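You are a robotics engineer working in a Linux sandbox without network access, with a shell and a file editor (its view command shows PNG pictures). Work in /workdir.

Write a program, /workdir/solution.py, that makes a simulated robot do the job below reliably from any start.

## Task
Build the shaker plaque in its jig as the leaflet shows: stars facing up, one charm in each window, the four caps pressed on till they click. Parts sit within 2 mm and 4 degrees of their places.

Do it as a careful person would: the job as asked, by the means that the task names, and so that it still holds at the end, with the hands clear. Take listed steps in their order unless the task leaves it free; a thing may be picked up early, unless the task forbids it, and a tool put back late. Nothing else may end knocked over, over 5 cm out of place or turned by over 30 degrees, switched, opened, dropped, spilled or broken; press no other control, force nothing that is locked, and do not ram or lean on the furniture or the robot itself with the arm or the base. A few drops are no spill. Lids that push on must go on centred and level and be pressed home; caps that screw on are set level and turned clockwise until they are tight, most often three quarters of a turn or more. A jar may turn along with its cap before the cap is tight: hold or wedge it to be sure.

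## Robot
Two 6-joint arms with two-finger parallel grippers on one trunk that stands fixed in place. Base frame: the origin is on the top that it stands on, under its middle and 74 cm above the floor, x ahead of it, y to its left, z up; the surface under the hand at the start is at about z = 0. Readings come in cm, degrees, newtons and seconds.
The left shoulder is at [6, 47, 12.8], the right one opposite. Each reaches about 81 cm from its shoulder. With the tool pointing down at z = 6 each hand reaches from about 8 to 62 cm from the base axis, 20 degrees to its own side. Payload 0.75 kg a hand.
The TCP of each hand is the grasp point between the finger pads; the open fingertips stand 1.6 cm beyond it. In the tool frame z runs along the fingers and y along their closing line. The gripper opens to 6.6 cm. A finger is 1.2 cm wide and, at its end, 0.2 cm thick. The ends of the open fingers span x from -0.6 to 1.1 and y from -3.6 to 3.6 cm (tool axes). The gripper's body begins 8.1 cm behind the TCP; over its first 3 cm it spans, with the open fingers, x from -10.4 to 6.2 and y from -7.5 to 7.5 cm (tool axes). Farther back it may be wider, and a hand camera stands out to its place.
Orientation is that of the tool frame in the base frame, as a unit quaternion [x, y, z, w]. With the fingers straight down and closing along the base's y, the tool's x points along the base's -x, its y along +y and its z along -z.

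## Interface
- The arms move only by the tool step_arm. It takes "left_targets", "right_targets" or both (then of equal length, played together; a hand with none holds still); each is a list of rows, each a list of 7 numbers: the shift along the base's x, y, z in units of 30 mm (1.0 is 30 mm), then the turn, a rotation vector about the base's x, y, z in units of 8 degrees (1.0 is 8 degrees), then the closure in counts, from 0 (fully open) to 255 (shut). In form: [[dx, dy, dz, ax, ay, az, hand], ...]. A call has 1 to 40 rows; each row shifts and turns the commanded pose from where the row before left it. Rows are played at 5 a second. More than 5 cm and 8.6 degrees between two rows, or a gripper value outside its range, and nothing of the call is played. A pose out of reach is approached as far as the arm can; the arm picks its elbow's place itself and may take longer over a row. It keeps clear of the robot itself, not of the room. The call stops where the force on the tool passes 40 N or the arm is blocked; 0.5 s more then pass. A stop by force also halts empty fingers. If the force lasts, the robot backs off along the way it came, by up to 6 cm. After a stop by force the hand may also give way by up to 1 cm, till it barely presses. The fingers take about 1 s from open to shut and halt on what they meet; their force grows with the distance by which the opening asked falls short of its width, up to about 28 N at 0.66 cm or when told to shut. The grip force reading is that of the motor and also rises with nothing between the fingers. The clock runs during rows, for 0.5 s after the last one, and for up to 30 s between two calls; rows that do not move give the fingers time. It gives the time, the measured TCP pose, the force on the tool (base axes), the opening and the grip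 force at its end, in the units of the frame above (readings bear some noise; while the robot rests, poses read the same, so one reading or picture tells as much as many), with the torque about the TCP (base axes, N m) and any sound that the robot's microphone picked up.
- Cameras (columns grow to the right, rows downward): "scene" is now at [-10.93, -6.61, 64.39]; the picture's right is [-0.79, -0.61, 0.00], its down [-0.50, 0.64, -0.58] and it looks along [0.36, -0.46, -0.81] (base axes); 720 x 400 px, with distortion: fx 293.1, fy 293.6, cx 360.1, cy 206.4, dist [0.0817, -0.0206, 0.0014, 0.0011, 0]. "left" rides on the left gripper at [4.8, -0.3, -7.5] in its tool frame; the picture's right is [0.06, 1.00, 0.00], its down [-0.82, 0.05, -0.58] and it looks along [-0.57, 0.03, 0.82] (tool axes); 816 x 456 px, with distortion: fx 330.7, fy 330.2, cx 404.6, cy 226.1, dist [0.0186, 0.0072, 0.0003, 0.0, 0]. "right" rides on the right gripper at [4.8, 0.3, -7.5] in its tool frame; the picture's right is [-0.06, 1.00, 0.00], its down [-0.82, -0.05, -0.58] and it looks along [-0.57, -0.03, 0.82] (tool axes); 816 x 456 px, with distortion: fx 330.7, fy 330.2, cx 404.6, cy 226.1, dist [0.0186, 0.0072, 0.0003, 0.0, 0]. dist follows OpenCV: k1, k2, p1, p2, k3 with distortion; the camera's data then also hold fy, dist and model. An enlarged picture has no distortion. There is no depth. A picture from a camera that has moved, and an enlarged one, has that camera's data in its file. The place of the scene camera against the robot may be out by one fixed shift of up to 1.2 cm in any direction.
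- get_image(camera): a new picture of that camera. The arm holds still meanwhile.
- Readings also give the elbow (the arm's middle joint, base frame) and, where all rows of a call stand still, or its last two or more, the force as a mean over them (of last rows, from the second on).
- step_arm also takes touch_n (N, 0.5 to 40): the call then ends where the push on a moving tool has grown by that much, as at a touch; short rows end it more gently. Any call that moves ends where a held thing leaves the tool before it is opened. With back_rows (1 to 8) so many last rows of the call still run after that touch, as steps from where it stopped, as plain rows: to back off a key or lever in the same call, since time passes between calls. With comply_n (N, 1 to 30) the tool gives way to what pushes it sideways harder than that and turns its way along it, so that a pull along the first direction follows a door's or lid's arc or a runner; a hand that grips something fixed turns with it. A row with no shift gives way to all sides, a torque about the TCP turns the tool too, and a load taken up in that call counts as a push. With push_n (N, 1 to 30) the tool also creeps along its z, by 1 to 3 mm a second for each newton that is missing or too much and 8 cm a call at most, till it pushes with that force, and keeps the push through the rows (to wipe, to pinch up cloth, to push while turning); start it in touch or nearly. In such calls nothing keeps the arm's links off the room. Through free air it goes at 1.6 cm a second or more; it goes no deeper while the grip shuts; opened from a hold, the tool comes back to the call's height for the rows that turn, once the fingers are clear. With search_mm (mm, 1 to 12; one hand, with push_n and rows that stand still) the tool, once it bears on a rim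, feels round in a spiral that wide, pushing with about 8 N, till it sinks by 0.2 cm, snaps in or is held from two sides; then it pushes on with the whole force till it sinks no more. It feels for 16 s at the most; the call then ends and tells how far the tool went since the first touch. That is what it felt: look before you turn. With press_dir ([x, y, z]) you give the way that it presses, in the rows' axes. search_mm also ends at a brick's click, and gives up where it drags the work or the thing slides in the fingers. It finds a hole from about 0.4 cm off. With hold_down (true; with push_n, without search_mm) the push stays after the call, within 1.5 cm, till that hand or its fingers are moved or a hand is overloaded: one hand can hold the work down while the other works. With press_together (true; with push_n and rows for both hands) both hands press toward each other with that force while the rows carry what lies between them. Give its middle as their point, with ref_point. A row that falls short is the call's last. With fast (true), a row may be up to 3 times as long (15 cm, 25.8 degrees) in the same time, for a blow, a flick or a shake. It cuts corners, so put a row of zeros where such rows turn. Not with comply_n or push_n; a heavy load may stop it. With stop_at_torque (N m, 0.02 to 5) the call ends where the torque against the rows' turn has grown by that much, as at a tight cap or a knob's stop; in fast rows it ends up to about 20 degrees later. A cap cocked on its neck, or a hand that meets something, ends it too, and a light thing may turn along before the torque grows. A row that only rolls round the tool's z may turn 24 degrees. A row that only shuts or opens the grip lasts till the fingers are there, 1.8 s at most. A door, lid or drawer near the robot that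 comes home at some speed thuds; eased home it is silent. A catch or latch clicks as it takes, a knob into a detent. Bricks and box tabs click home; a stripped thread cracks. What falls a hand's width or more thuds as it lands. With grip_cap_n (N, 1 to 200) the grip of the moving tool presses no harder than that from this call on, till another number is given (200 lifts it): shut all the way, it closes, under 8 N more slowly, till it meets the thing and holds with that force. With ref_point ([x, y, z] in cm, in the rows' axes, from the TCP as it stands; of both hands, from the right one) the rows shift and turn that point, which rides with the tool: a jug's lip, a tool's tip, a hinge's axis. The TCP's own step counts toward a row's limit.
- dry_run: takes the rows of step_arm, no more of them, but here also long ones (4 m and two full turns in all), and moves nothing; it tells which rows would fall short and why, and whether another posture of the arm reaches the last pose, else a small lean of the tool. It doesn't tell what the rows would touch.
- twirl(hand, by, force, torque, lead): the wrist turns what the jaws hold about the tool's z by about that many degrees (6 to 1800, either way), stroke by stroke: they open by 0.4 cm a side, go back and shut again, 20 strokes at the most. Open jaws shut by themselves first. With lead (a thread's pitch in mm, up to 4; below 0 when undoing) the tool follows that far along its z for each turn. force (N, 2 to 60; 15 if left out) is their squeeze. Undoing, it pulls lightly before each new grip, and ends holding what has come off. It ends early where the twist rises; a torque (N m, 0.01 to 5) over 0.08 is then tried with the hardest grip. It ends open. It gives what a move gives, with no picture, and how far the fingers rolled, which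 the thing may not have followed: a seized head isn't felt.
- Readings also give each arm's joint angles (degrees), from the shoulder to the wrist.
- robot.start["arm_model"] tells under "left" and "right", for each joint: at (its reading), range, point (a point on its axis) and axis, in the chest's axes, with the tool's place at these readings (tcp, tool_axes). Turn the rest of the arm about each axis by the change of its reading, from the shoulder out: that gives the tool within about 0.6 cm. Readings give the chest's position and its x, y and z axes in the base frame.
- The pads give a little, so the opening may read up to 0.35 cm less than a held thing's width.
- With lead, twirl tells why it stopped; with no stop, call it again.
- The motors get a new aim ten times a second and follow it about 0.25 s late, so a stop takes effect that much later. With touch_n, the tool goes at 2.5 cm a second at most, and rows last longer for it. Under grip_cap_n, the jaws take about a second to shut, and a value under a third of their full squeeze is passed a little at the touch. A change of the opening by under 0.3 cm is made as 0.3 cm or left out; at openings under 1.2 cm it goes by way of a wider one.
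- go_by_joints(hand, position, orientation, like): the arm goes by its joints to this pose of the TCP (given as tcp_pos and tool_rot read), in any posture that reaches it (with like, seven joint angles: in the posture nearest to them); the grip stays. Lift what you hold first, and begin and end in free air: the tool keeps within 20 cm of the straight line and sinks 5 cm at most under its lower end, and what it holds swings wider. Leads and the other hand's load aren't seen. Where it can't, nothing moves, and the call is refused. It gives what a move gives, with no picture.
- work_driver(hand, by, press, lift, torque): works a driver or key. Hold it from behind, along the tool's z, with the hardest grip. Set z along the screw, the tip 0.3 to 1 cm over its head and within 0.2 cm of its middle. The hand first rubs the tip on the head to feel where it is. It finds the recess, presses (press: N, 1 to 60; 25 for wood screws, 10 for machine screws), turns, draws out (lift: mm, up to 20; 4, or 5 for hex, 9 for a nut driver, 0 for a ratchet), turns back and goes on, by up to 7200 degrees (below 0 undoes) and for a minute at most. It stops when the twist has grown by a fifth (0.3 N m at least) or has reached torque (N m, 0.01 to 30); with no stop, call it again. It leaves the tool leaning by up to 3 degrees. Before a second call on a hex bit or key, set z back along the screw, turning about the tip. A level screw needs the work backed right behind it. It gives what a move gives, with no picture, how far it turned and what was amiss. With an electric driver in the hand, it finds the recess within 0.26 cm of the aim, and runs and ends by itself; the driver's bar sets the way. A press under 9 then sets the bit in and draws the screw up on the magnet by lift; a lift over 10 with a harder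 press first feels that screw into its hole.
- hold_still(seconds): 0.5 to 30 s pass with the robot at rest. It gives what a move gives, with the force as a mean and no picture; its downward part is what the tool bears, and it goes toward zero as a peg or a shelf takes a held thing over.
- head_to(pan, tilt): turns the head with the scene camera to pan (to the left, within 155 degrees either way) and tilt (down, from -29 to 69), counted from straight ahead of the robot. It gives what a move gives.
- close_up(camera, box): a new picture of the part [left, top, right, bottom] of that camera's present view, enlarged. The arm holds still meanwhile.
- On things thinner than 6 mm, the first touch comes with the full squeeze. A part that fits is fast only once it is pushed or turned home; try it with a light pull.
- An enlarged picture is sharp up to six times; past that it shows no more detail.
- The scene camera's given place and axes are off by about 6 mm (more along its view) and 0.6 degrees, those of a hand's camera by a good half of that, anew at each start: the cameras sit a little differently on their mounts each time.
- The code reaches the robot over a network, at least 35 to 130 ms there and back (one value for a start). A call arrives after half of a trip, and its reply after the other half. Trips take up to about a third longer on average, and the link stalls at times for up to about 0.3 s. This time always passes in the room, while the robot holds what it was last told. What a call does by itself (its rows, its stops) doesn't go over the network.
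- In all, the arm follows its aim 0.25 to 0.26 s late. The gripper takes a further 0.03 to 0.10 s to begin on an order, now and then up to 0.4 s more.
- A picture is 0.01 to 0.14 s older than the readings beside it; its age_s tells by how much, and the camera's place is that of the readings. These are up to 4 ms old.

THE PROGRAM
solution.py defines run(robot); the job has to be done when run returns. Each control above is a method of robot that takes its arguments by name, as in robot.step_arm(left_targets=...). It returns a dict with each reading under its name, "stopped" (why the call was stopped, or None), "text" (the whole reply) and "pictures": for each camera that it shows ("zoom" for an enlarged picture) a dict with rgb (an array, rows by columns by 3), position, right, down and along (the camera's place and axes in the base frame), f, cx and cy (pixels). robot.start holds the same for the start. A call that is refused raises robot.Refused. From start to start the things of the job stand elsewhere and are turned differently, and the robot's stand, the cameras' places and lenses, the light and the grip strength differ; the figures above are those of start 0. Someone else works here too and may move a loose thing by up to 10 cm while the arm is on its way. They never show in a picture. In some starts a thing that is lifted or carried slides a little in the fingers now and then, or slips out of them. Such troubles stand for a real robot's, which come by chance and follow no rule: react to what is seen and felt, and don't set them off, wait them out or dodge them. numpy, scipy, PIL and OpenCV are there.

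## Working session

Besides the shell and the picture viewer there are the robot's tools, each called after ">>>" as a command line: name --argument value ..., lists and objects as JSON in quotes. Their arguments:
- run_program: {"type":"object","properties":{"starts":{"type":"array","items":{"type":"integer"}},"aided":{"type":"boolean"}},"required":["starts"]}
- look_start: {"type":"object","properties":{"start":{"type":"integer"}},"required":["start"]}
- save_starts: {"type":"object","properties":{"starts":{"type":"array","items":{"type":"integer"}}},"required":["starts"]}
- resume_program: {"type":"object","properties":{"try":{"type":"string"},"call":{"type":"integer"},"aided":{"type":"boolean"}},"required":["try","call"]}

Start 0 reads:
time_s: 0.0
left_tcp_pos: [39.55, 46.98, 20.34]
left_tool_rot: [0.003, 1.0, 0.001, -0.007]
left_ft_force: [0.3, -0.4, 0.0]
left_wrist_torque: [0.03, 0.01, 0.04]
left_gripper_width: 6.6
left_grasp_force: 0.0
left_joint angles: [0.2, -3.8, 0.0, 99.2, -0.1, 85.4, -0.2]
left_elbow: [9.91, 47.01, 43.09]
right_tcp_pos: [28.31, -42.11, 30.57]
right_tool_rot: [-0.001, 1.0, -0.001, -0.006]
right_ft_force: [-1.2, 0.1, 0.0]
right_wrist_torque: [-0.01, 0.02, 0.01]
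right_gripper_width: 6.6
right_grasp_force: 0.1
right_joint angles: [12.3, -22.4, 0.0, 97.5, 0.1, 105.6, 12.2]
right_elbow: [0.2, -48.3, 42.81]
chest position: [-0.0, -0.01, 12.79]
chest axes: [[1.0, 0.0004, 0.0], [-0.0004, 1.0, 0.0], [0.0, 0.0, 1.0]]
head pan, tilt: [-52.5, 54.4]
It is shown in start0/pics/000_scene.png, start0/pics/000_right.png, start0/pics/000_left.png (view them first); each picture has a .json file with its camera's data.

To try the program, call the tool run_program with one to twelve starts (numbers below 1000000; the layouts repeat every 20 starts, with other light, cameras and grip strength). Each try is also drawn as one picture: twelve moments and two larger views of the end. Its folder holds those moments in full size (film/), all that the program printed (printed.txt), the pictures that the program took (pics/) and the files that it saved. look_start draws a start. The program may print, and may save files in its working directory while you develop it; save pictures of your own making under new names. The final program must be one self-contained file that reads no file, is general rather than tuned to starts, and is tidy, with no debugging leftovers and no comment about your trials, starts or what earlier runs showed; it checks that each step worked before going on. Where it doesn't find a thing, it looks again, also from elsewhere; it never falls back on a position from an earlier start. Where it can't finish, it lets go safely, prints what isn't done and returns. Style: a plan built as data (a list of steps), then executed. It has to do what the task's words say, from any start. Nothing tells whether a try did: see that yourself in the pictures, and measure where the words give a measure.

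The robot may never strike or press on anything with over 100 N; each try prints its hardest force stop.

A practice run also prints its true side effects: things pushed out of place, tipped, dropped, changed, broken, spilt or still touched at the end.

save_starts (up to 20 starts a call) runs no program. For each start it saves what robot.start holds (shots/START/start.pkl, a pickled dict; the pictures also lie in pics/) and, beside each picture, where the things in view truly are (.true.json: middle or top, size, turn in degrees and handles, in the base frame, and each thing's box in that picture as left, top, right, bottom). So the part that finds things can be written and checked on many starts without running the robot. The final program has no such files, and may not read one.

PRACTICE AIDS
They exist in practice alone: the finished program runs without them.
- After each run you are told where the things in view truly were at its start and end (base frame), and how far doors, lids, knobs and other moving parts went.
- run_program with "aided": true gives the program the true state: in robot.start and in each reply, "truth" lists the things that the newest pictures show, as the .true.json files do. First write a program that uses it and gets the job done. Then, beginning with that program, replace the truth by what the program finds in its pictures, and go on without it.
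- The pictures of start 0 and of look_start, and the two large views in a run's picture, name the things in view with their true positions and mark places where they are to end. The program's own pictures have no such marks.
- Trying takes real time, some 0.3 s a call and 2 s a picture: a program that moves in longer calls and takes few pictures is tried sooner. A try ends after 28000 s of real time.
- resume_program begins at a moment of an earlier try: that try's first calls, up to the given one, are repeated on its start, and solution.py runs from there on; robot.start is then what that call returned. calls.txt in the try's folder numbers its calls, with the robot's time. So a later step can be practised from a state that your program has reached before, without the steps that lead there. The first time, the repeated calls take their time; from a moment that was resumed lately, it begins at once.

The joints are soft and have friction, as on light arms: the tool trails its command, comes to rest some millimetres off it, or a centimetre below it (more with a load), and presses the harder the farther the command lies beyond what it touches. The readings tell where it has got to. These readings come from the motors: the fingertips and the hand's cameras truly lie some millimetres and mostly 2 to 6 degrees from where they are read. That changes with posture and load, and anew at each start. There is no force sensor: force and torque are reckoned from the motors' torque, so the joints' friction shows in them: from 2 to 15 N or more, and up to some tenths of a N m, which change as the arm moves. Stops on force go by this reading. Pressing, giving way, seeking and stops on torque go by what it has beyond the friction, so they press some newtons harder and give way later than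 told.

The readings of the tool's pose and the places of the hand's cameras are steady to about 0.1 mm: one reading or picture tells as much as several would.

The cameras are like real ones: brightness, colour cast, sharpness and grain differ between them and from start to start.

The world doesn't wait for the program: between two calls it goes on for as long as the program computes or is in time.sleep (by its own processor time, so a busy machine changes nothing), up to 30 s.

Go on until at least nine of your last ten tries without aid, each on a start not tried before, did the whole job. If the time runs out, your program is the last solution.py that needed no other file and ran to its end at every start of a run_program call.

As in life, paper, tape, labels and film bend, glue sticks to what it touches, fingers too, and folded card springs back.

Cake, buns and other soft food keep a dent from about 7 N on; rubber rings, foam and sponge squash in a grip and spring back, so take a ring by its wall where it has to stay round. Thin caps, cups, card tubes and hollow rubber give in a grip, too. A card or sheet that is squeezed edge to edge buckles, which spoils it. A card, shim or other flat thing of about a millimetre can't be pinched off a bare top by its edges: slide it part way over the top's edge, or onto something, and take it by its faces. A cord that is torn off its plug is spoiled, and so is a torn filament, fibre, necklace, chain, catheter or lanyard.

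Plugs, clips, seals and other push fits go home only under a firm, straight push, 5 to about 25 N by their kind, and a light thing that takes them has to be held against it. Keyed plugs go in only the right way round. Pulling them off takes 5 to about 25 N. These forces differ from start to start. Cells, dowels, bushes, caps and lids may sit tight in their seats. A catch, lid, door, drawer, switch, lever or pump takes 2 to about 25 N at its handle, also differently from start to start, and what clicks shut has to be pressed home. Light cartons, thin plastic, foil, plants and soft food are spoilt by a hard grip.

```bash
cd /workdir; ls -laR . | head -50; for f in start0/pics/*.json; do echo $f; cat $f; echo; done; nproc; free -g; python3 -c "import cv2, scipy, numpy; print(cv2.__version__, scipy.__version__, numpy.__version__)"
```

```text
.:
total 16
drwxr-xr-x  4 agent agent 4096 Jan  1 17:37 .
drwxr-xr-x 22 root  root  4096 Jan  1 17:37 ..
drwxr-xr-x  2 agent agent 4096 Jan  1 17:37 pics
drwxr-xr-x  3 agent agent 4096 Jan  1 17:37 start0

./pics:
total 8
drwxr-xr-x 2 agent agent 4096 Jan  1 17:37 .
drwxr-xr-x 4 agent agent 4096 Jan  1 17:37 ..

./start0:
total 12
drwxr-xr-x 3 agent agent 4096 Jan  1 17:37 .
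drwxr-xr-x 4 agent agent 4096 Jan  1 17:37 ..
drwxr-xr-x 2 agent agent 4096 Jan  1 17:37 pics

./start0/pics:
total 1376
drwxr-xr-x 2 agent agent   4096 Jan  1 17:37 .
drwxr-xr-x 3 agent agent   4096 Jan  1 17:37 ..
-rw-r--r-- 1 agent agent    266 Jan  1  1970 000_left.json
-rw-r--r-- 1 agent agent 419013 Jan  1  1970 000_left.png
-rw-r--r-- 1 agent agent    271 Jan  1  1970 000_right.json
-rw-r--r-- 1 agent agent 482791 Jan  1  1970 000_right.png
-rw-r--r-- 1 agent agent    275 Jan  1  1970 000_scene.json
-rw-r--r-- 1 agent agent 479247 Jan  1  1970 000_scene.png
start0/pics/000_left.json
{"position": [34.81, 46.57, 27.86], "right": [-0.056, 0.9984, 0.0038], "down": [0.8238, 0.0441, 0.5652], "along": [0.5641, 0.0349, -0.825], "f": 330.7, "cx": 404.6, "cy": 226.1, "fy": 330.2, "dist": [0.0186, 0.0072, 0.0003, 0.0, 0], "model": "radial", "age_s": 0.13}
start0/pics/000_right.json
{"position": [23.61, -41.76, 38.14], "right": [0.0565, 0.9984, -0.0009], "down": [0.823, -0.0461, 0.5663], "along": [0.5653, -0.0328, -0.8242], "f": 330.7, "cx": 404.6, "cy": 226.1, "fy": 330.2, "dist": [0.0186, 0.0072, 0.0003, 0.0, 0], "model": "radial", "age_s": 0.112}
start0/pics/000_scene.json
{"position": [-10.93, -6.61, 64.39], "right": [-0.7929, -0.6094, 0.0], "down": [-0.4952, 0.6443, -0.5827], "along": [0.3551, -0.4621, -0.8127], "f": 293.1, "cx": 360.1, "cy": 206.4, "fy": 293.6, "dist": [0.0817, -0.0206, 0.0014, 0.0011, 0], "model": "radial", "age_s": 0.111}
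2
               total        used        free      shared  buff/cache   available
Mem:               3           0           3           0           0           3
Swap:              0           0           0
4.12.0 1.16.1 2.3.5
```

View /workdir/start0/pics/000_scene.png

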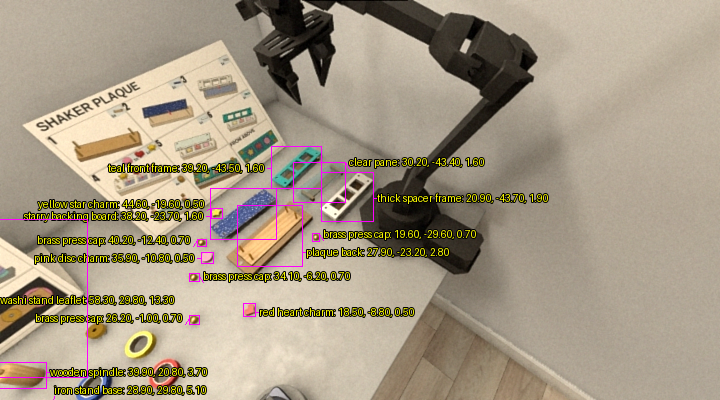

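View /workdir/start0/pics/000_right.png

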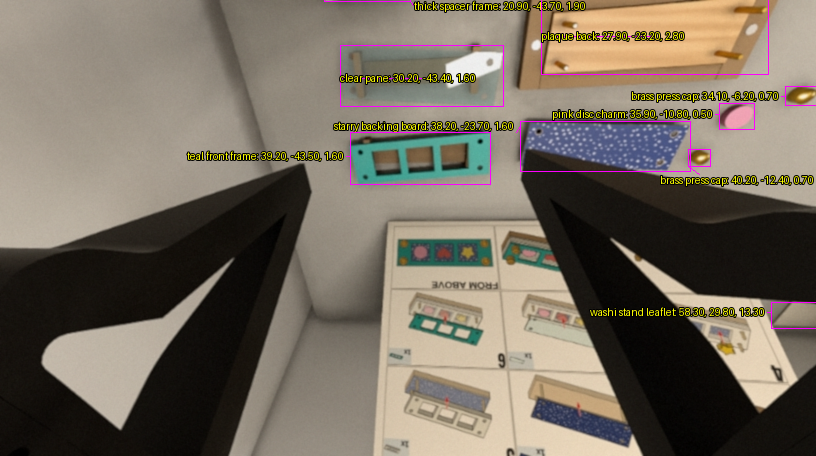

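View /workdir/start0/pics/000_left.png

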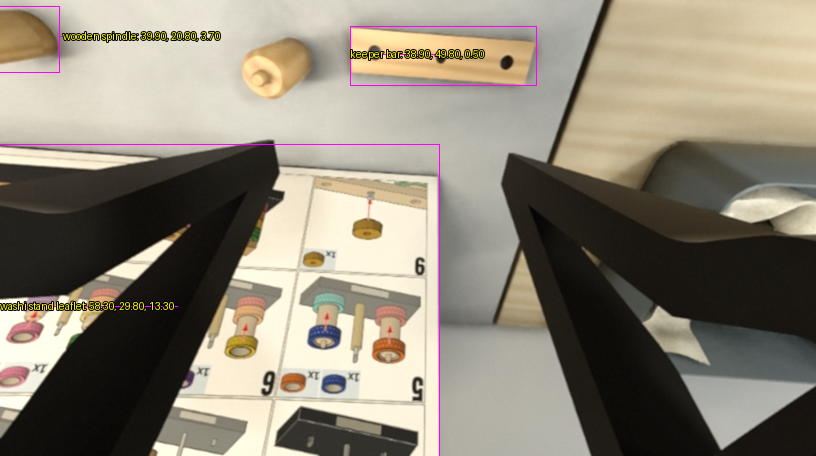

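>>> save_starts --starts '[0,1,2,3,4,5,6,7,8,9,10,11,12,13,14,15,16,17,18,19]'

```text
shots/0: start.pkl, pics/000_scene.true.json, pics/000_right.true.json, pics/000_left.true.json
shots/1: start.pkl, pics/000_scene.true.json, pics/000_right.true.json, pics/000_left.true.json
shots/2: start.pkl, pics/000_scene.true.json, pics/000_right.true.json, pics/000_left.true.json
shots/3: start.pkl, pics/000_scene.true.json, pics/000_right.true.json, pics/000_left.true.json
shots/4: start.pkl, pics/000_scene.true.json, pics/000_right.true.json, pics/000_left.true.json
shots/5: start.pkl, pics/000_scene.true.json, pics/000_right.true.json, pics/000_left.true.json
shots/6: start.pkl, pics/000_scene.true.json, pics/000_right.true.json, pics/000_left.true.json
shots/7: start.pkl, pics/000_scene.true.json, pics/000_right.true.json, pics/000_left.true.json
shots/8: start.pkl, pics/000_scene.true.json, pics/000_right.true.json, pics/000_left.true.json
shots/9: start.pkl, pics/000_scene.true.json, pics/000_right.true.json, pics/000_left.true.json
shots/10: start.pkl, pics/000_scene.true.json, pics/000_right.true.json, pics/000_left.true.json
shots/11: start.pkl, pics/000_scene.true.json, pics/000_right.true.json, pics/000_left.true.json
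shots/12: start.pkl, pics/000_scene.true.json, pics/000_right.true.json, pics/000_left.true.json
shots/13: start.pkl, pics/000_scene.true.json, pics/000_right.true.json, pics/000_left.true.json
shots/14: start.pkl, pics/000_scene.true.json, pics/000_right.true.json, pics/000_left.true.json
shots/15: start.pkl, pics/000_scene.true.json, pics/000_right.true.json, pics/000_left.true.json
shots/16: start.pkl, pics/000_scene.true.json, pics/000_right.true.json, pics/000_left.true.json
shots/17: start.pkl, pics/000_scene.true.json, pics/000_right.true.json, pics/000_left.true.json
shots/18: start.pkl, pics/000_scene.true.json, pics/000_right.true.json, pics/000_left.true.json
shots/19: start.pkl, pics/000_scene.true.json, pics/000_right.true.json, pics/000_left.true.json
```

```bash
cd /workdir; ls -R shots/0; cat shots/0/pics/000_scene.true.json; echo; python3 -c "
import pickle
d=pickle.load(open('shots/0/start.pkl','rb'))
for k,v in d.items():
    if k=='pictures':
        for c,p in v.items(): print(c,{a:(b.shape if hasattr(b,'shape') and a=='rgb' else b) for a,b in p.items()})
    else: print(k,':',v)
"
```

```text
shots/0:
pics
start.pkl

shots/0/pics:
000_left.json
000_left.png
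000_left.true.json
000_right.json
000_right.png
000_right.true.json
000_scene.json
000_scene.png
000_scene.true.json
{"time_s": 0.0, "things": [{"name": "starry backing board", "centre": [38.2, -23.7, 1.6], "size": [16.0, 5.0, 0.3], "yaw": -93.0, "tilt": 0, "foot_top_z": [1.4, 1.7], "box": [210, 188, 276, 239]}, {"name": "thick spacer frame", "centre": [20.9, -43.7, 1.9], "size": [16.0, 5.0, 1.0], "yaw": -90.0, "tilt": 0, "foot_top_z": [1.4, 2.4], "box": [321, 172, 373, 221]}, {"name": "clear pane", "centre": [30.2, -43.4, 1.6], "size": [16.0, 5.0, 0.3], "yaw": -95.0, "tilt": 0, "foot_top_z": [1.4, 1.7], "box": [293, 162, 345, 202]}, {"name": "teal front frame", "centre": [39.2, -43.5, 1.6], "size": [16.0, 5.0, 0.4], "yaw": -86.0, "tilt": 0, "foot_top_z": [1.4, 1.8], "box": [271, 146, 321, 188]}, {"name": "yellow star charm", "centre": [44.6, -19.6, 0.5], "size": [2.4, 2.3, 0.9], "yaw": -59.0, "tilt": 0, "foot_top_z": [0.0, 0.9], "box": [211, 208, 222, 218]}, {"name": "red heart charm", "centre": [18.5, -8.8, 0.5], "size": [2.3, 2.1, 0.9], "yaw": -78.0, "tilt": 0, "foot_top_z": [0.0, 0.9], "box": [243, 303, 255, 316]}, {"name": "pink disc charm", "centre": [35.9, -10.8, 0.5], "size": [2.3, 2.3, 0.9], "yaw": 73.0, "tilt": 0, "foot_top_z": [0.0, 0.9], "box": [201, 252, 213, 263]}, {"name": "brass press cap", "centre": [40.2, -12.4, 0.7], "size": [1.4, 1.4, 1.3], "yaw": -60.0, "tilt": 0, "foot_top_z": [0.0, 1.3], "box": [197, 239, 206, 246]}, {"name": "brass press cap", "centre": [19.6, -29.6, 0.7], "size": [1.4, 1.4, 1.3], "yaw": 78.0, "tilt": 0, "foot_top_z": [0.0, 1.3], "box": [312, 233, 319, 241]}, {"name": "brass press cap", "centre": [34.1, -6.2, 0.7], "size": [1.4, 1.4, 1.3], "yaw": 103.0, "tilt": 0, "foot_top_z": [0.0, 1.3], "box": [189, 273, 199, 281]}, {"name": "brass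 press cap", "centre": [26.2, -1.0, 0.7], "size": [1.4, 1.4, 1.3], "yaw": 68.0, "tilt": 0, "foot_top_z": [0.0, 1.3], "box": [189, 315, 199, 324]}, {"name": "keeper bar", "centre": [38.9, 49.8, 0.5], "size": [13.0, 2.8, 1.0], "yaw": -90.0, "tilt": 0, "foot_top_z": [0.0, 1.0]}, {"name": "washi stand leaflet", "centre": [58.3, 29.8, 13.3], "size": [42.0, 19.3, 26.5], "yaw": -90.0, "tilt": 0, "foot_top_z": [0.0, 26.5], "box": [-28, 219, 87, 377]}, {"name": "iron stand base", "centre": [28.9, 29.8, 5.1], "size": [16.0, 7.0, 10.2], "yaw": -90.0, "tilt": 0, "foot_top_z": [0.0, 10.2], "box": [30, 415, 50, 422]}, {"name": "wooden spindle", "centre": [39.9, 20.8, 3.7], "size": [2.8, 2.8, 7.3], "yaw": 90.0, "tilt": 0, "foot_top_z": [0.0, 7.3], "box": [-7, 362, 46, 388]}, {"name": "plaque back", "centre": [27.9, -23.2, 2.8], "size": [16.0, 5.0, 3.9], "yaw": -90.0, "tilt": 0, "foot_top_z": [0.8, 4.7], "box": [237, 205, 302, 266]}]}
stopped : None
text : time_s: 0.0
left_tcp_pos: [39.55, 46.98, 20.34]
left_tool_rot: [0.003, 1.0, 0.001, -0.007]
left_ft_force: [0.3, -0.4, 0.0]
left_wrist_torque: [0.03, 0.01, 0.04]
left_gripper_width: 6.6
left_grasp_force: 0.0
left_joint angles: [0.2, -3.8, 0.0, 99.2, -0.1, 85.4, -0.2]
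left_elbow: [9.91, 47.01, 43.09]
right_tcp_pos: [28.31, -42.11, 30.57]
right_tool_rot: [-0.001, 1.0, -0.001, -0.006]
right_ft_force: [-1.2, 0.1, 0.0]
right_wrist_torque: [-0.01, 0.02, 0.01]
right_gripper_width: 6.6
right_grasp_force: 0.1
right_joint angles: [12.3, -22.4, 0.0, 97.5, 0.1, 105.6, 12.2]
right_elbow: [0.2, -48.3, 42.81]
chest position: [-0.0, -0.01, 12.79]
chest axes: [[1.0, 0.0004, 0.0], [-0.0004, 1.0, 0.0], [0.0, 0.0, 1.0]]
head pan, tilt: [-52.5, 54.4]
time_s : 0.0
left_tcp_pos : [39.55, 46.98, 20.34]
left_tool_rot : [0.003, 1.0, 0.001, -0.007]
left_ft_force : [0.3, -0.4, 0.0]
left_wrist_torque : [0.03, 0.01, 0.04]
left_gripper_width : 6.6
left_grasp_force : 0.0
left_joint angles : [0.2, -3.8, 0.0, 99.2, -0.1, 85.4, -0.2]
left_elbow : [9.91, 47.01, 43.09]
right_tcp_pos : [28.31, -42.11, 30.57]
right_tool_rot : [-0.001, 1.0, -0.001, -0.006]
right_ft_force : [-1.2, 0.1, 0.0]
right_wrist_torque : [-0.01, 0.02, 0.01]
right_gripper_width : 6.6
right_grasp_force : 0.1
right_joint angles : [12.3, -22.4, 0.0, 97.5, 0.1, 105.6, 12.2]
right_elbow : [0.2, -48.3, 42.81]
chest position : [-0.0, -0.01, 12.79]
chest axes : [[1.0, 0.0004, 0.0], [-0.0004, 1.0, 0.0], [0.0, 0.0, 1.0]]
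head pan, tilt : [-52.5, 54.4]
scene {'position': array([-10.93,  -6.61,  64.39]), 'right': array([-0.7929, -0.6094,  0.    ]), 'down': array([-0.4952,  0.6443, -0.5827]), 'along': array([ 0.3551, -0.4621, -0.8127]), 'f': 293.1, 'cx': 360.1, 'cy': 206.4, 'fy': 293.6, 'dist': array([ 0.0817, -0.0206,  0.0014,  0.0011,  0.    ]), 'model': 'radial', 'age_s': 0.111, 'rgb': (400, 720, 3)}
right {'position': array([ 23.61, -41.76,  38.14]), 'right': array([ 5.650e-02,  9.984e-01, -9.000e-04]), 'down': array([ 0.823 , -0.0461,  0.5663]), 'along': array([ 0.5653, -0.0328, -0.8242]), 'f': 330.7, 'cx': 404.6, 'cy': 226.1, 'fy': 330.2, 'dist': array([0.0186, 0.0072, 0.0003, 0.    , 0.    ]), 'model': 'radial', 'age_s': 0.112, 'rgb': (456, 816, 3)}
left {'position': array([34.81, 46.57, 27.86]), 'right': array([-0.056 ,  0.9984,  0.0038]), 'down': array([0.8238, 0.0441, 0.5652]), 'along': array([ 0.5641,  0.0349, -0.825 ]), 'f': 330.7, 'cx': 404.6, 'cy': 226.1, 'fy': 330.2, 'dist': array([0.0186, 0.0072, 0.0003, 0.    , 0.    ]), 'model': 'radial', 'age_s': 0.13, 'rgb': (456, 816, 3)}
arm_model : {'left': {'at': [0.16, -3.81, 0.0, 99.18, -0.13, 85.43, -0.18], 'range': [[-175.0, 175.0], [-104.0, 70.0], [0.0, 0.0], [2.0, 178.0], [-175.0, 175.0], [-105.0, 126.0], [-175.0, 175.0]], 'point': [[6.0, 47.0, -4.8], [6.0, 47.0, 0.0], [6.0, 47.0, 0.0], [9.95, 46.99, 30.33], [29.86, 46.93, 28.46], [39.82, 46.9, 27.53], [39.67, 46.93, 17.05]], 'axis': [[0.0, 0.0, -1.0], [0.0029, 1.0, 0.0], [0.0, 0.0, 0.0], [0.0029, 1.0, 0.0], [-0.9956, 0.0029, 0.0936], [0.0031, 1.0, 0.0022], [0.014, -0.0022, 0.9999]], 'slides': [False, False, False, False, False, False, False], 'tcp': [39.54, 46.95, 7.55], 'tool_axes': [[-0.9999, 0.0053, 0.0132], [0.0054, 1.0, 0.0021], [-0.0132, 0.0022, -0.9999]]}, 'right': {'at':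 [12.29, -22.44, 0.0, 97.52, 0.06, 105.64, 12.17], 'range': [[-175.0, 175.0], [-104.0, 70.0], [0.0, 0.0], [2.0, 178.0], [-175.0, 175.0], [-105.0, 126.0], [-175.0, 175.0]], 'point': [[6.0, -47.0, -4.8], [6.0, -47.0, 0.0], [6.0, -47.0, 0.0], [0.19, -48.27, 30.0], [19.07, -44.15, 35.15], [28.51, -42.1, 37.73], [28.38, -42.11, 27.25]], 'axis': [[0.0, 0.0, 1.0], [-0.2128, 0.9771, 0.0], [0.0, 0.0, 0.0], [-0.2128, 0.9771, 0.0], [0.9442, 0.2056, 0.2575], [-0.2131, 0.977, 0.0011], [-0.0125, -0.0016, -0.9999]], 'slides': [False, False, False, False, False, False, False], 'tcp': [28.27, -42.13, 17.76], 'tool_axes': [[-0.9999, -0.0015, 0.0117], [-0.0015, 1.0, -0.0016], [-0.0117, -0.0016, -0.9999]]}}
```

```bash
cd /workdir; mkdir -p work; python3 -c "
import cv2, numpy as np
for g in range(0,20,6):
    ims=[cv2.imread(f'shots/{i}/pics/000_scene.png') for i in range(g,min(g+6,20))]
    for i,im in enumerate(ims): cv2.putText(im,str(g+i),(10,30),0,1,(0,0,255),2)
    while len(ims)<6: ims.append(np.zeros_like(ims[0]))
    cv2.imwrite(f'work/sc{g}.png',np.vstack([np.hstack(ims[i:i+2]) for i in (0,2,4)]))
"
```

```text
(no output)
```

View /workdir/work/sc0.png

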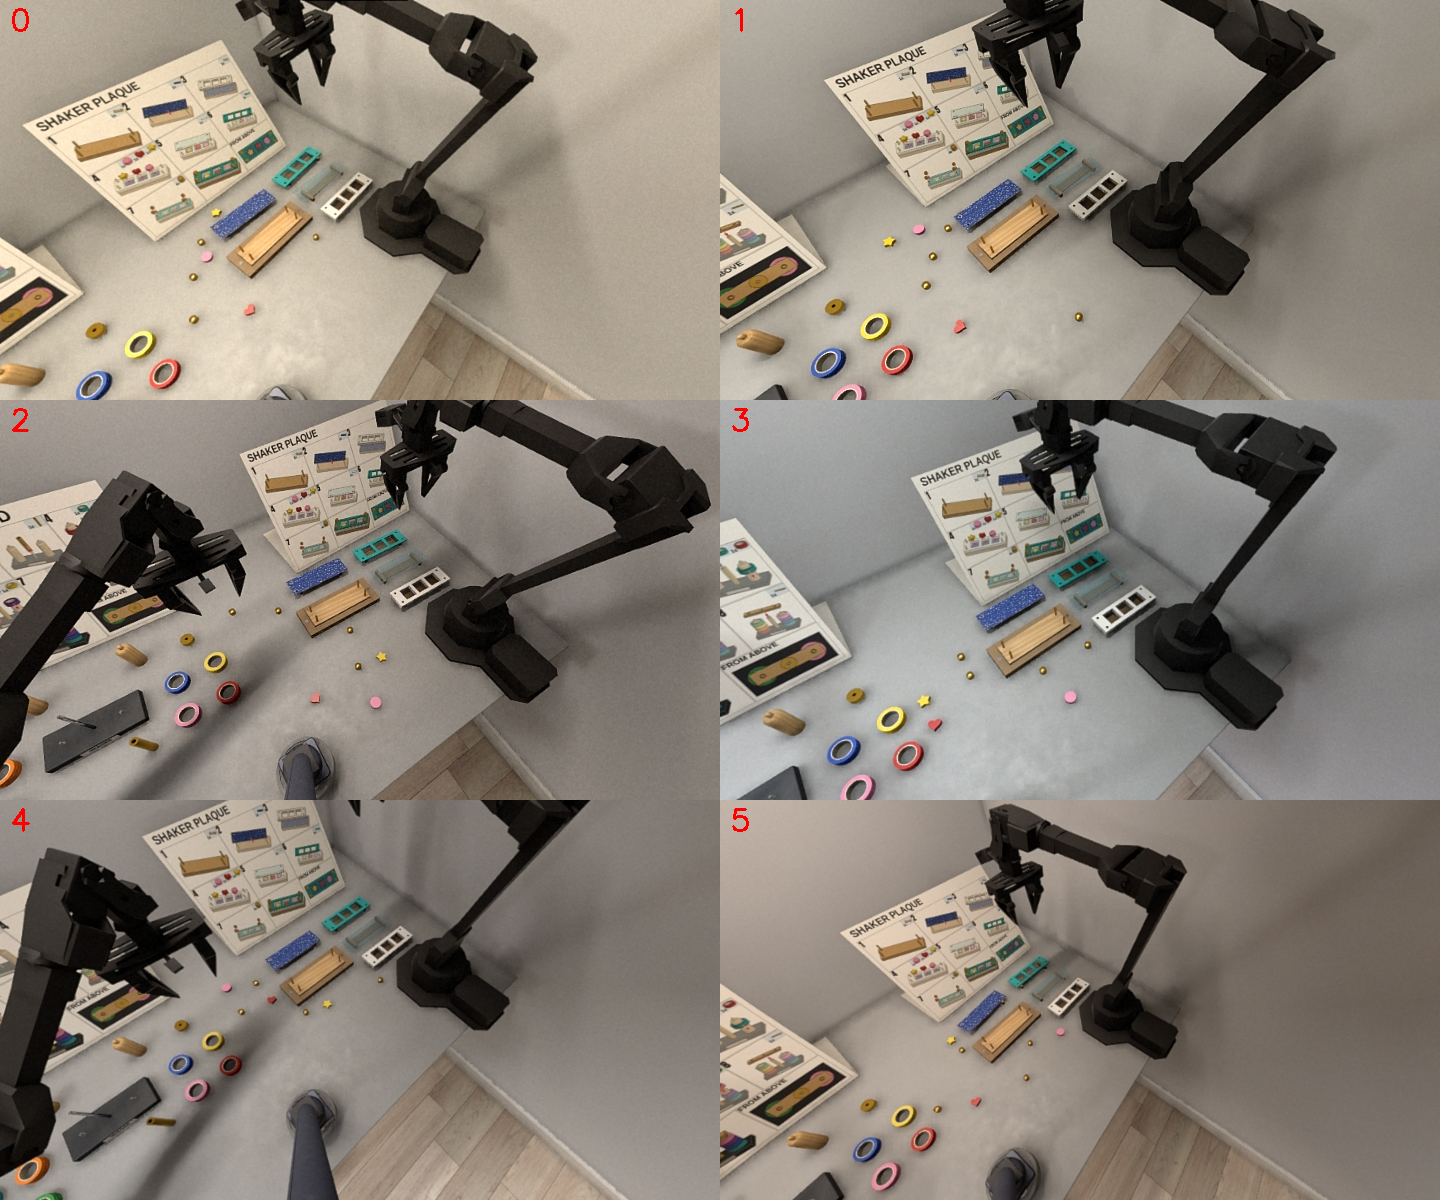

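View /workdir/work/sc6.png

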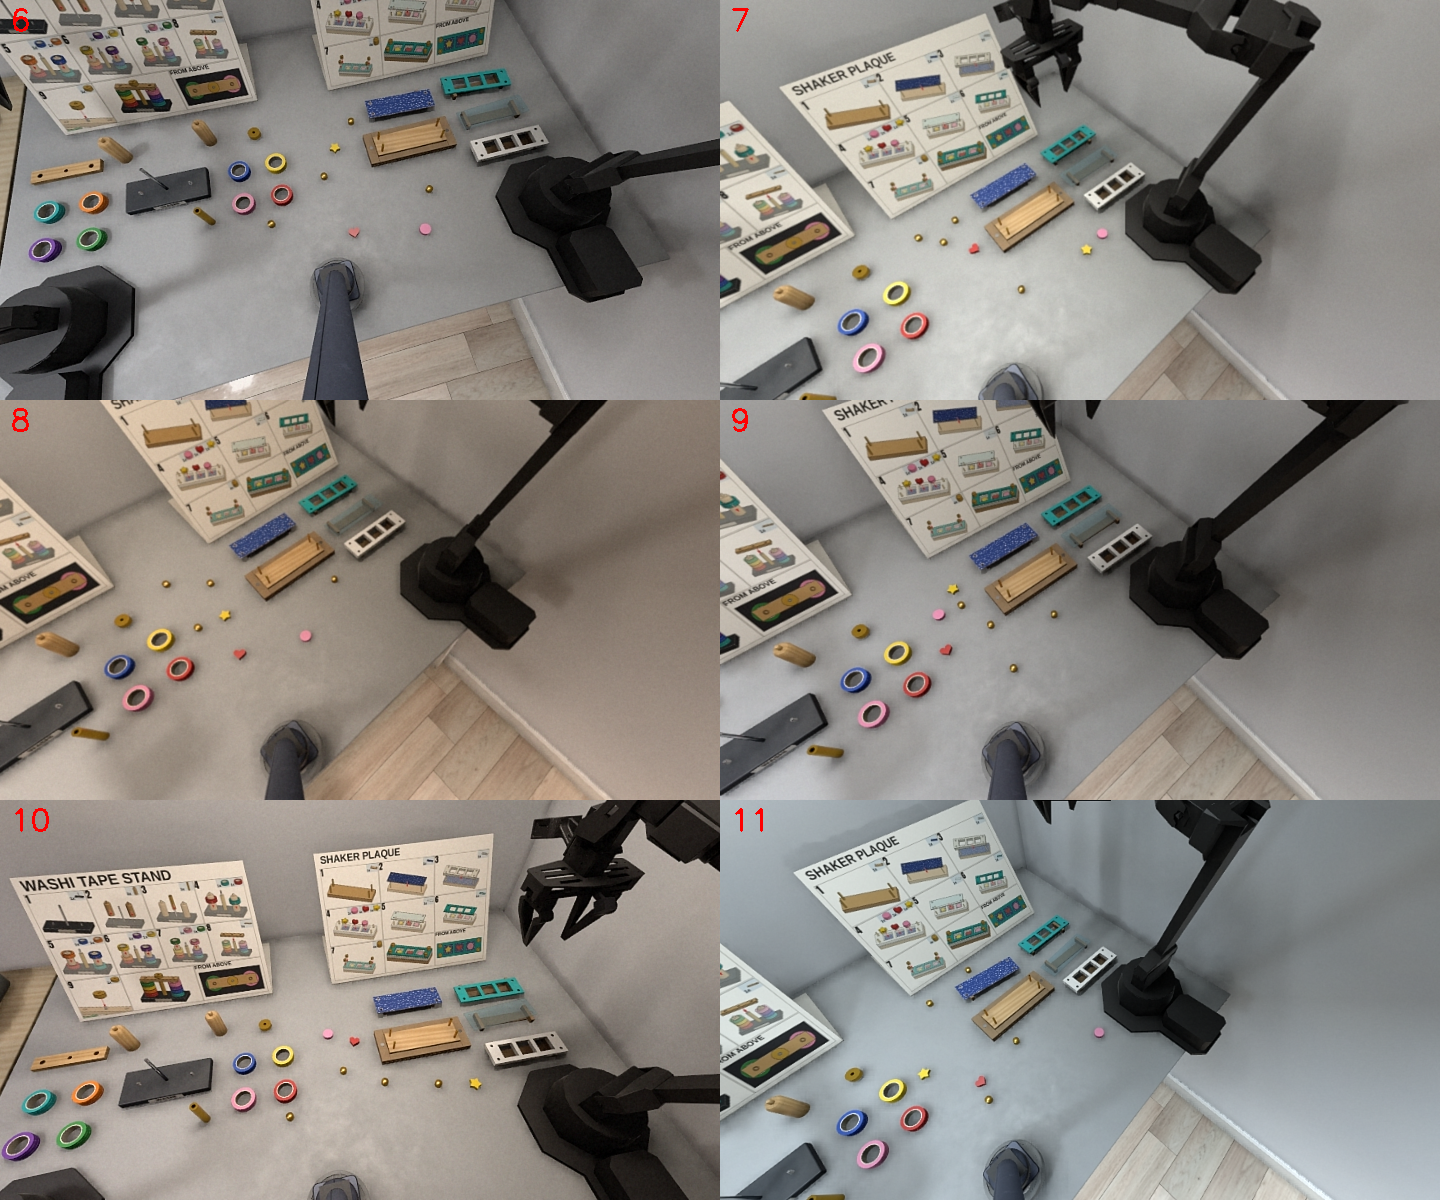

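```bash
cd /workdir; python3 -c "
import json,pickle
for i in range(20):
    d=pickle.load(open(f'shots/{i}/start.pkl','rb'))
    print('==',i,'L',d['left_tcp_pos'],'R',d['right_tcp_pos'],d['head pan, tilt'])
    seen={}
    for c in ('scene','left','right'):
        for t in json.load(open(f'shots/{i}/pics/000_{c}.true.json'))['things']:
            seen[(t['name'],tuple(t['centre']))]=t
    s=''
    for t in seen.values():
        n=t['name']
        if any(k in n for k in ('starry','spacer','pane','teal','charm','press cap','plaque')):
            s+=f\"{n.split()[1][:5]}({t['centre'][0]:.0f},{t['centre'][1]:.0f},{t['yaw']:.0f}) \"
        else: s+=f\"[{n}({t['centre'][0]:.0f},{t['centre'][1]:.0f})] \"
    print(s)
"
```

```text
== 0 L [39.55, 46.98, 20.34] R [28.31, -42.11, 30.57] [-52.5, 54.4]
backi(38,-24,-93) space(21,-44,-90) pane(30,-43,-95) front(39,-44,-86) star(45,-20,-59) heart(18,-9,-78) disc(36,-11,73) press(40,-12,-60) press(20,-30,78) press(34,-6,103) press(26,-1,68) [keeper bar(39,50)] [washi stand leaflet(58,30)] [iron stand base(29,30)] [wooden spindle(40,21)] back(28,-23,-90) 
== 1 L [39.52, 47.07, 20.32] R [25.4, -33.26, 34.17] [-45.0, 54.0]
backi(38,-24,-89) space(21,-44,-90) pane(30,-44,-97) front(38,-43,-88) star(45,-3,159) heart(19,-3,-54) disc(44,-8,-138) press(36,-7,-50) press(31,-3,-56) press(40,-13,105) press(4,-20,99) [keeper bar(39,50)] [washi stand leaflet(58,30)] [iron stand base(29,30)] [wooden spindle(40,21)] back(28,-23,-90) 
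== 2 L [28.83, -0.24, 21.71] R [29.35, -43.32, 24.37] [-33.0, 56.7]
backi(39,-23,-90) space(21,-44,-90) pane(30,-44,-90) front(39,-44,-90) star(11,-24,39) heart(11,-7,-80) disc(3,-17,-138) press(12,-19,8) press(41,-0,-76) press(35,-10,-35) press(21,-22,-6) [yellow dotty washi roll(30,7)] [red dotty washi roll(22,7)] [thumb nut(39,11)] [blue dotty washi roll(30,15)] [pink dotty washi roll(22,15)] 
== 3 L [39.59, 46.97, 23.99] R [37.18, -39.61, 24.55] [-39.1, 52.1]
backi(38,-24,-90) space(21,-44,-90) pane(30,-44,-91) front(38,-44,-92) star(30,1,115) heart(24,2,-116) disc(12,-21,-107) press(19,-31,-27) press(29,-8,-161) press(34,-8,138) press(20,-20,81) plaqu(54,-39,-89) [keeper bar(39,50)] [washi stand leaflet(58,30)] back(28,-23,-90) [iron stand base(29,30)] 
== 4 L [28.84, -0.6, 21.64] R [33.0, -46.85, 32.71] [-42.7, 63.2]
backi(39,-23,-90) space(21,-44,-90) pane(29,-43,-90) front(39,-44,-90) star(19,-19,57) heart(30,-9,-120) disc(41,-3,47) press(32,-2,172) press(37,-9,152) press(21,-14,-74) press(15,-35,-104) [yellow dotty washi roll(30,7)] [red dotty washi roll(22,7)] [thumb nut(39,11)] [blue dotty washi roll(30,15)] [pink dotty washi roll(22,15)] 
== 5 L [39.59, 47.04, 24.71] R [36.34, -44.86, 25.27] [-52.5, 54.2]
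backi(39,-23,-83) space(21,-44,-90) pane(30,-44,-93) front(40,-44,-92) star(39,-11,-28) heart(19,-4,-120) disc(15,-32,-120) press(20,-24,117) press(13,-16,-62) press(34,-11,-50) press(25,2,-76) [keeper bar(39,50)] plaqu(57,-33,-87) [washi stand leaflet(58,30)] [iron stand base(29,30)] back(28,-23,-90) 
== 6 L [39.5, 46.99, 20.28] R [27.87, -40.92, 32.79] [-14.8, 66.6]
backi(38,-24,-92) space(21,-44,-90) pane(30,-44,-86) front(39,-44,-96) star(31,-6,8) heart(10,-6,-93) disc(7,-20,-177) press(37,-12,146) press(24,-2,5) press(16,10,-34) press(15,-24,-18) [keeper bar(39,50)] [orange dotty washi roll(30,44)] dotty(30,52,-122) [green dotty washi roll(22,44)] [washi stand leaflet(58,30)] 
== 7 L [39.58, 47.01, 24.18] R [34.26, -35.94, 24.7] [-40.1, 55.9]
backi(39,-23,-90) space(21,-44,-90) pane(30,-44,-90) front(40,-44,-87) star(13,-27,-128) heart(29,-9,-65) disc(13,-33,116) press(38,-9,-78) press(35,-5,126) press(15,-12,155) press(39,-1,-166) [keeper bar(39,50)] back(28,-23,-90) [washi stand leaflet(58,30)] [iron stand base(29,30)] plaqu(58,-20,-89) 
== 8 L [39.68, 46.99, 27.07] R [34.97, -43.23, 27.55] [-42.7, 61.4]
backi(44,-23,-90) space(26,-44,-90) pane(34,-44,-89) front(44,-44,-92) star(32,-5,49) heart(22,-2,-126) disc(16,-15,22) press(47,0,-99) press(41,-7,7) press(23,-28,-41) press(33,1,-67) [orange dotty washi roll(35,44)] [keeper bar(44,50)] dotty(35,52,-122) [iron stand base(34,30)] back(33,-23,-90) 
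== 9 L [39.56, 46.96, 20.33] R [25.39, -33.29, 34.92] [-40.1, 61.4]
backi(39,-23,-90) space(21,-44,-90) pane(31,-43,-89) front(39,-44,-90) star(36,-8,60) heart(24,0,-92) disc(33,-3,29) press(13,-8,-56) press(18,-21,-127) press(24,-10,-64) press(32,-8,-20) [keeper bar(39,50)] [washi stand leaflet(58,30)] [iron stand base(29,30)] [wooden spindle(40,21)] back(28,-23,-90) 
== 10 L [39.63, 46.98, 28.73] R [26.82, -39.43, 29.29] [-11.2, 52.3]
backi(39,-23,-90) space(21,-44,-90) pane(31,-43,-85) front(38,-44,-91) star(16,-31,87) heart(30,-8,-114) disc(34,-3,3) press(17,7,-8) press(24,-5,110) press(17,-23,-54) press(20,-13,13) [keeper bar(39,50)] [orange dotty washi roll(30,44)] dotty(30,52,-122) back(28,-23,-90) [washi stand leaflet(58,30)] 
== 11 L [39.51, 46.98, 20.3] R [34.85, -48.56, 34.02] [-47.2, 58.6]
backi(39,-24,-98) space(21,-44,-90) pane(30,-43,-85) front(40,-45,-89) star(29,1,176) heart(18,-6,-74) disc(7,-31,94) press(45,-22,-153) press(14,-4,-72) press(44,-9,120) press(20,-17,-57) [keeper bar(39,50)] [washi stand leaflet(58,30)] [iron stand base(29,30)] [wooden spindle(40,21)] [brass tube(20,22)] 
== 12 L [39.64, 46.96, 27.51] R [36.13, -43.44, 28.09] [-11.2, 50.1]
backi(44,-23,-90) space(26,-44,-90) pane(35,-43,-83) front(43,-44,-85) star(19,4,-112) heart(34,-9,-86) disc(25,-26,93) press(40,-7,122) press(46,-3,31) press(20,-7,30) press(41,-12,1) [orange dotty washi roll(35,44)] [keeper bar(44,50)] dotty(35,52,-122) [green dotty washi roll(27,44)] [iron stand base(34,30)] 
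== 13 L [39.55, 47.12, 20.38] R [30.78, -41.02, 31.14] [-24.5, 60.9]
backi(39,-23,-90) space(21,-44,-90) pane(29,-44,-87) front(39,-44,-90) star(24,2,-22) heart(19,-3,-106) disc(17,-16,-89) press(37,-33,19) press(20,-26,140) press(18,2,7) press(34,-4,-43) [keeper bar(39,50)] [orange dotty washi roll(30,44)] dotty(30,52,-122) [green dotty washi roll(22,44)] [washi stand leaflet(58,30)] 
== 14 L [39.52, 46.95, 20.34] R [31.11, -48.03, 30.38] [-41.2, 63.7]
backi(39,-23,-90) space(21,-44,-90) pane(30,-44,-95) front(39,-44,-90) star(34,-10,132) heart(24,-5,-108) disc(20,-17,-37) press(10,-27,127) press(12,0,-33) press(4,-12,-140) press(11,-22,-40) [keeper bar(39,50)] [orange dotty washi roll(30,44)] [green dotty washi roll(22,44)] [washi stand leaflet(58,30)] [iron stand base(29,30)] 
== 15 L [39.6, 47.08, 26.28] R [29.8, -34.96, 26.96] [-21.3, 55.2]
backi(39,-23,-90) space(21,-44,-90) pane(30,-43,-83) front(38,-44,-92) star(36,-2,-44) heart(15,-14,-111) disc(31,-9,6) press(40,-10,43) press(17,-19,5) press(27,-2,-133) press(44,-28,37) [keeper bar(39,50)] [orange dotty washi roll(30,44)] dotty(30,52,-122) back(28,-23,-90) [washi stand leaflet(58,30)] 
== 16 L [39.68, 46.96, 28.58] R [29.17, -36.04, 29.04] [-12.8, 55.8]
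backi(39,-23,-90) space(21,-44,-90) pane(30,-44,-93) front(39,-44,-90) star(7,-18,141) heart(20,-13,-84) disc(35,-1,-67) press(36,-12,-136) press(33,-32,71) press(7,-13,145) press(17,-18,66) [keeper bar(39,50)] [orange dotty washi roll(30,44)] dotty(30,52,-122) back(28,-23,-90) [washi stand leaflet(58,30)] 
== 17 L [39.65, 46.94, 25.34] R [34.12, -45.66, 25.92] [-36.4, 59.8]
backi(44,-23,-90) space(26,-44,-90) pane(35,-44,-86) front(45,-43,-87) star(22,-26,-143) heart(19,-12,-84) disc(40,-2,117) press(30,-7,-172) press(55,2,-34) press(38,-24,49) press(21,-18,-173) [orange dotty washi roll(35,44)] [keeper bar(44,50)] dotty(35,52,-122) [green dotty washi roll(27,44)] [iron stand base(34,30)] 
== 18 L [39.62, 46.95, 27.07] R [37.15, -45.14, 27.65] [-34.6, 48.6]
backi(39,-23,-84) space(21,-44,-90) pane(30,-43,-93) front(40,-44,-94) star(8,-19,-58) heart(25,-6,-61) disc(35,7,95) press(33,-9,-105) press(12,-28,141) press(12,-12,32) press(44,-24,-48) [keeper bar(39,50)] [orange dotty washi roll(30,44)] [washi stand leaflet(58,30)] [iron stand base(29,30)] plaqu(58,-24,-89) 
== 19 L [39.57, 46.96, 20.37] R [27.41, -31.67, 34.82] [-45.4, 63.6]
backi(39,-23,-90) space(21,-44,-90) pane(30,-44,-90) front(39,-45,-91) star(10,1,-145) heart(16,-4,-63) disc(25,-2,70) press(21,-7,-151) press(17,-17,179) press(16,-10,146) press(44,-33,11) [keeper bar(39,50)] [orange dotty washi roll(30,44)] [washi stand leaflet(58,30)] [iron stand base(29,30)] [wooden spindle(40,21)] 
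```

```bash
cd /workdir; cat > solution.py <<'EOF'
import numpy as np, cv2, pickle
from scipy.spatial.transform import Rotation as Rot
def run(robot):
    r = robot.head_to(pan=-25, tilt=45)
    print(r.keys()); print(r['text'])
    r = robot.get_image(camera='scene')
    print(r.keys()); print(r['text'])
    p = r['pictures']['scene']
    def proj(p, X):
        d = np.array(X)-p['position']
        z = d@p['along']
        return p['cx']+p['f']*(d@p['right'])/z, p['cy']+p['f']*(d@p['down'])/z
    def zoom(X, w, h):
        u,v = proj(p,X)
        r = robot.close_up(camera='scene', box=[int(u-w/2),int(v-h/2),int(u+w/2),int(v+h/2)])
        z = r['pictures']['zoom']
        print({k:(v.shape if k=='rgb' else v) for k,v in z.items()})
        print(r['text'])
    zoom([57,-32,14],240,200)
    zoom([60,-32,19],160,70)
    zoom([57,-32,12],160,70)
    zoom([53,-32,5],160,70)
    zoom([28,-23,2],120,70)
    zoom([38,-23,2],120,70)
    zoom([30,-44,2],120,70)
    zoom([21,-44,2],120,70)
    zoom([39,-44,2],120,70)
    zoom([38,-11,1],100,60)
EOF
```

```text
(no output)
```

>>> run_program --starts '[0]' --aided true

```text
start 0: the program ran to its end; ended at 3 s after 12 calls; force stops 0; side effects: none; picture: runs/002_start0/film.png
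truly, at the start (base frame, cm): starry backing board middle [38.2, -23.7, 1.6], turned -93.0 degrees; thick spacer frame middle [20.9, -43.7, 1.9], turned -90.0 degrees; clear pane middle [30.2, -43.4, 1.6], turned -95.0 degrees; teal front frame middle [39.2, -43.5, 1.6], turned -86.0 degrees; yellow star charm middle [44.6, -19.6, 0.5], turned -59.0 degrees; red heart charm middle [18.5, -8.8, 0.5], turned -78.0 degrees; pink disc charm middle [35.9, -10.8, 0.5], turned 73.0 degrees; brass press cap middle [40.2, -12.4, 0.7], turned -60.0 degrees; brass press cap middle [19.6, -29.6, 0.7], turned 78.0 degrees; brass press cap middle [34.1, -6.2, 0.7], turned 103.0 degrees; brass press cap middle [26.2, -1.0, 0.7], turned 68.0 degrees; keeper bar middle [38.9, 49.8, 0.5], turned -90.0 degrees; washi stand leaflet middle [58.3, 29.8, 13.3], turned -90.0 degrees; iron stand base middle [28.9, 29.8, 5.1], turned -90.0 degrees; wooden spindle middle [39.9, 20.8, 3.7], turned 90.0 degrees; plaque back middle [27.9, -23.2, 2.8], turned -90.0 degrees
truly, at the end (base frame, cm): starry backing board middle [38.2, -23.7, 1.6], turned -93.0 degrees; thick spacer frame middle [20.9, -43.7, 1.9], turned -90.0 degrees; clear pane middle [30.2, -43.4, 1.6], turned -95.0 degrees; teal front frame middle [39.2, -43.5, 1.6], turned -86.0 degrees; yellow star charm middle [44.6, -19.6, 0.5], turned -59.0 degrees; red heart charm middle [18.5, -8.8, 0.5], turned -78.0 degrees; pink disc charm middle [35.9, -10.8, 0.5], turned 73.0 degrees; brass press cap middle [40.2, -12.4, 0.7], turned -60.0 degrees; brass press cap middle [19.6, -29.6, 0.7], turned 78.0 degrees; brass press cap middle [34.1, -6.2, 0.7], turned 103.0 degrees; brass press cap middle [26.2, -1.0, 0.7], turned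 68.0 degrees; keeper bar middle [38.9, 49.8, 0.5], turned -90.0 degrees; orange dotty washi roll middle [29.9, 44.3, 0.8], turned 127.0 degrees; washi stand leaflet middle [58.3, 29.8, 13.3], turned -90.0 degrees; iron stand base middle [28.9, 29.8, 5.1], turned -90.0 degrees; wooden spindle middle [39.9, 20.8, 3.7], turned 90.0 degrees
09.6, 'cy': 488.5, 'age_s': 0.12, 'rgb': (399, 720, 3)}
4.53 times; it has an f, cx and cy of its own
{'position': array([-7.48, -3.98, 65.85]), 'right': array([-0.4233, -0.906 ,  0.    ]), 'down': array([-0.6397,  0.2989, -0.7081]), 'along': array([ 0.6415, -0.2998, -0.7061]), 'f': 1326.5, 'cx': 391.8, 'cy': 372.0, 'age_s': 0.12, 'rgb': (399, 720, 3)}
4.53 times; it has an f, cx and cy of its own
{'position': array([-7.48, -3.98, 65.85]), 'right': array([-0.4233, -0.906 ,  0.    ]), 'down': array([-0.6397,  0.2989, -0.7081]), 'along': array([ 0.6415, -0.2998, -0.7061]), 'f': 1326.5, 'cx': 365.2, 'cy': 259.5, 'age_s': 0.12, 'rgb': (399, 720, 3)}
4.53 times; it has an f, cx and cy of its own
{'position': array([-7.48, -3.98, 65.85]), 'right': array([-0.4233, -0.906 ,  0.    ]), 'down': array([-0.6397,  0.2989, -0.7081]), 'along': array([ 0.6415, -0.2998, -0.7061]), 'f': 1691.9, 'cx': 315.1, 'cy': -180.8, 'age_s': 0.13, 'rgb': (399, 720, 3)}
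5.77 times; it has an f, cx and cy of its own
{'position': array([-7.48, -3.98, 65.85]), 'right': array([-0.4233, -0.906 ,  0.    ]), 'down': array([-0.6397,  0.2989, -0.7081]), 'along': array([ 0.6415, -0.2998, -0.7061]), 'f': 1682.1, 'cx': 406.1, 'cy': -14.9, 'age_s': 0.106, 'rgb': (399, 720, 3)}
5.74 times; it has an f, cx and cy of its own
{'position': array([-7.48, -3.98, 65.85]), 'right': array([-0.4233, -0.906 ,  0.    ]), 'down': array([-0.6397,  0.2989, -0.7081]), 'along': array([ 0.6415, -0.2998, -0.7061]), 'f': 1680.2, 'cx': -51.4, 'cy': 13.7, 'age_s': 0.14, 'rgb': (399, 720, 3)}
5.73 times; it has an f, cx and cy of its own
{'position': array([-7.48, -3.98, 65.85]), 'right': array([-0.4233, -0.906 ,  0.    ]), 'down': array([-0.6397,  0.2989, -0.7081]), 'along': array([ 0.6415, -0.2998, -0.7061]), 'f': 1680.2, 'cx': -167.6, 'cy': -126.0, 'age_s': 0.116, 'rgb': (399, 720, 3)}
5.73 times; it has an f, cx and cy of its own
{'position': array([-7.48, -3.98, 65.85]), 'right': array([-0.4233, -0.906 ,  0.    ]), 'down': array([-0.6397,  0.2989, -0.7081]), 'along': array([ 0.6415, -0.2998, -0.7061]), 'f': 1674.3, 'cx': 50.5, 'cy': 133.2, 'age_s': 0.116, 'rgb': (399, 720, 3)}
5.71 times; it has an f, cx and cy of its own
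{'position': array([-7.48, -3.98, 65.85]), 'right': array([-0.4233, -0.906 ,  0.    ]), 'down': array([-0.6397,  0.2989, -0.7081]), 'along': array([ 0.6415, -0.2998, -0.7061]), 'f': 1964.3, 'cx': 686.2, 'cy': -169.4, 'age_s': 0.126, 'rgb': (399, 720, 3)}
6.70 times; it has an f, cx and cy of its own
```

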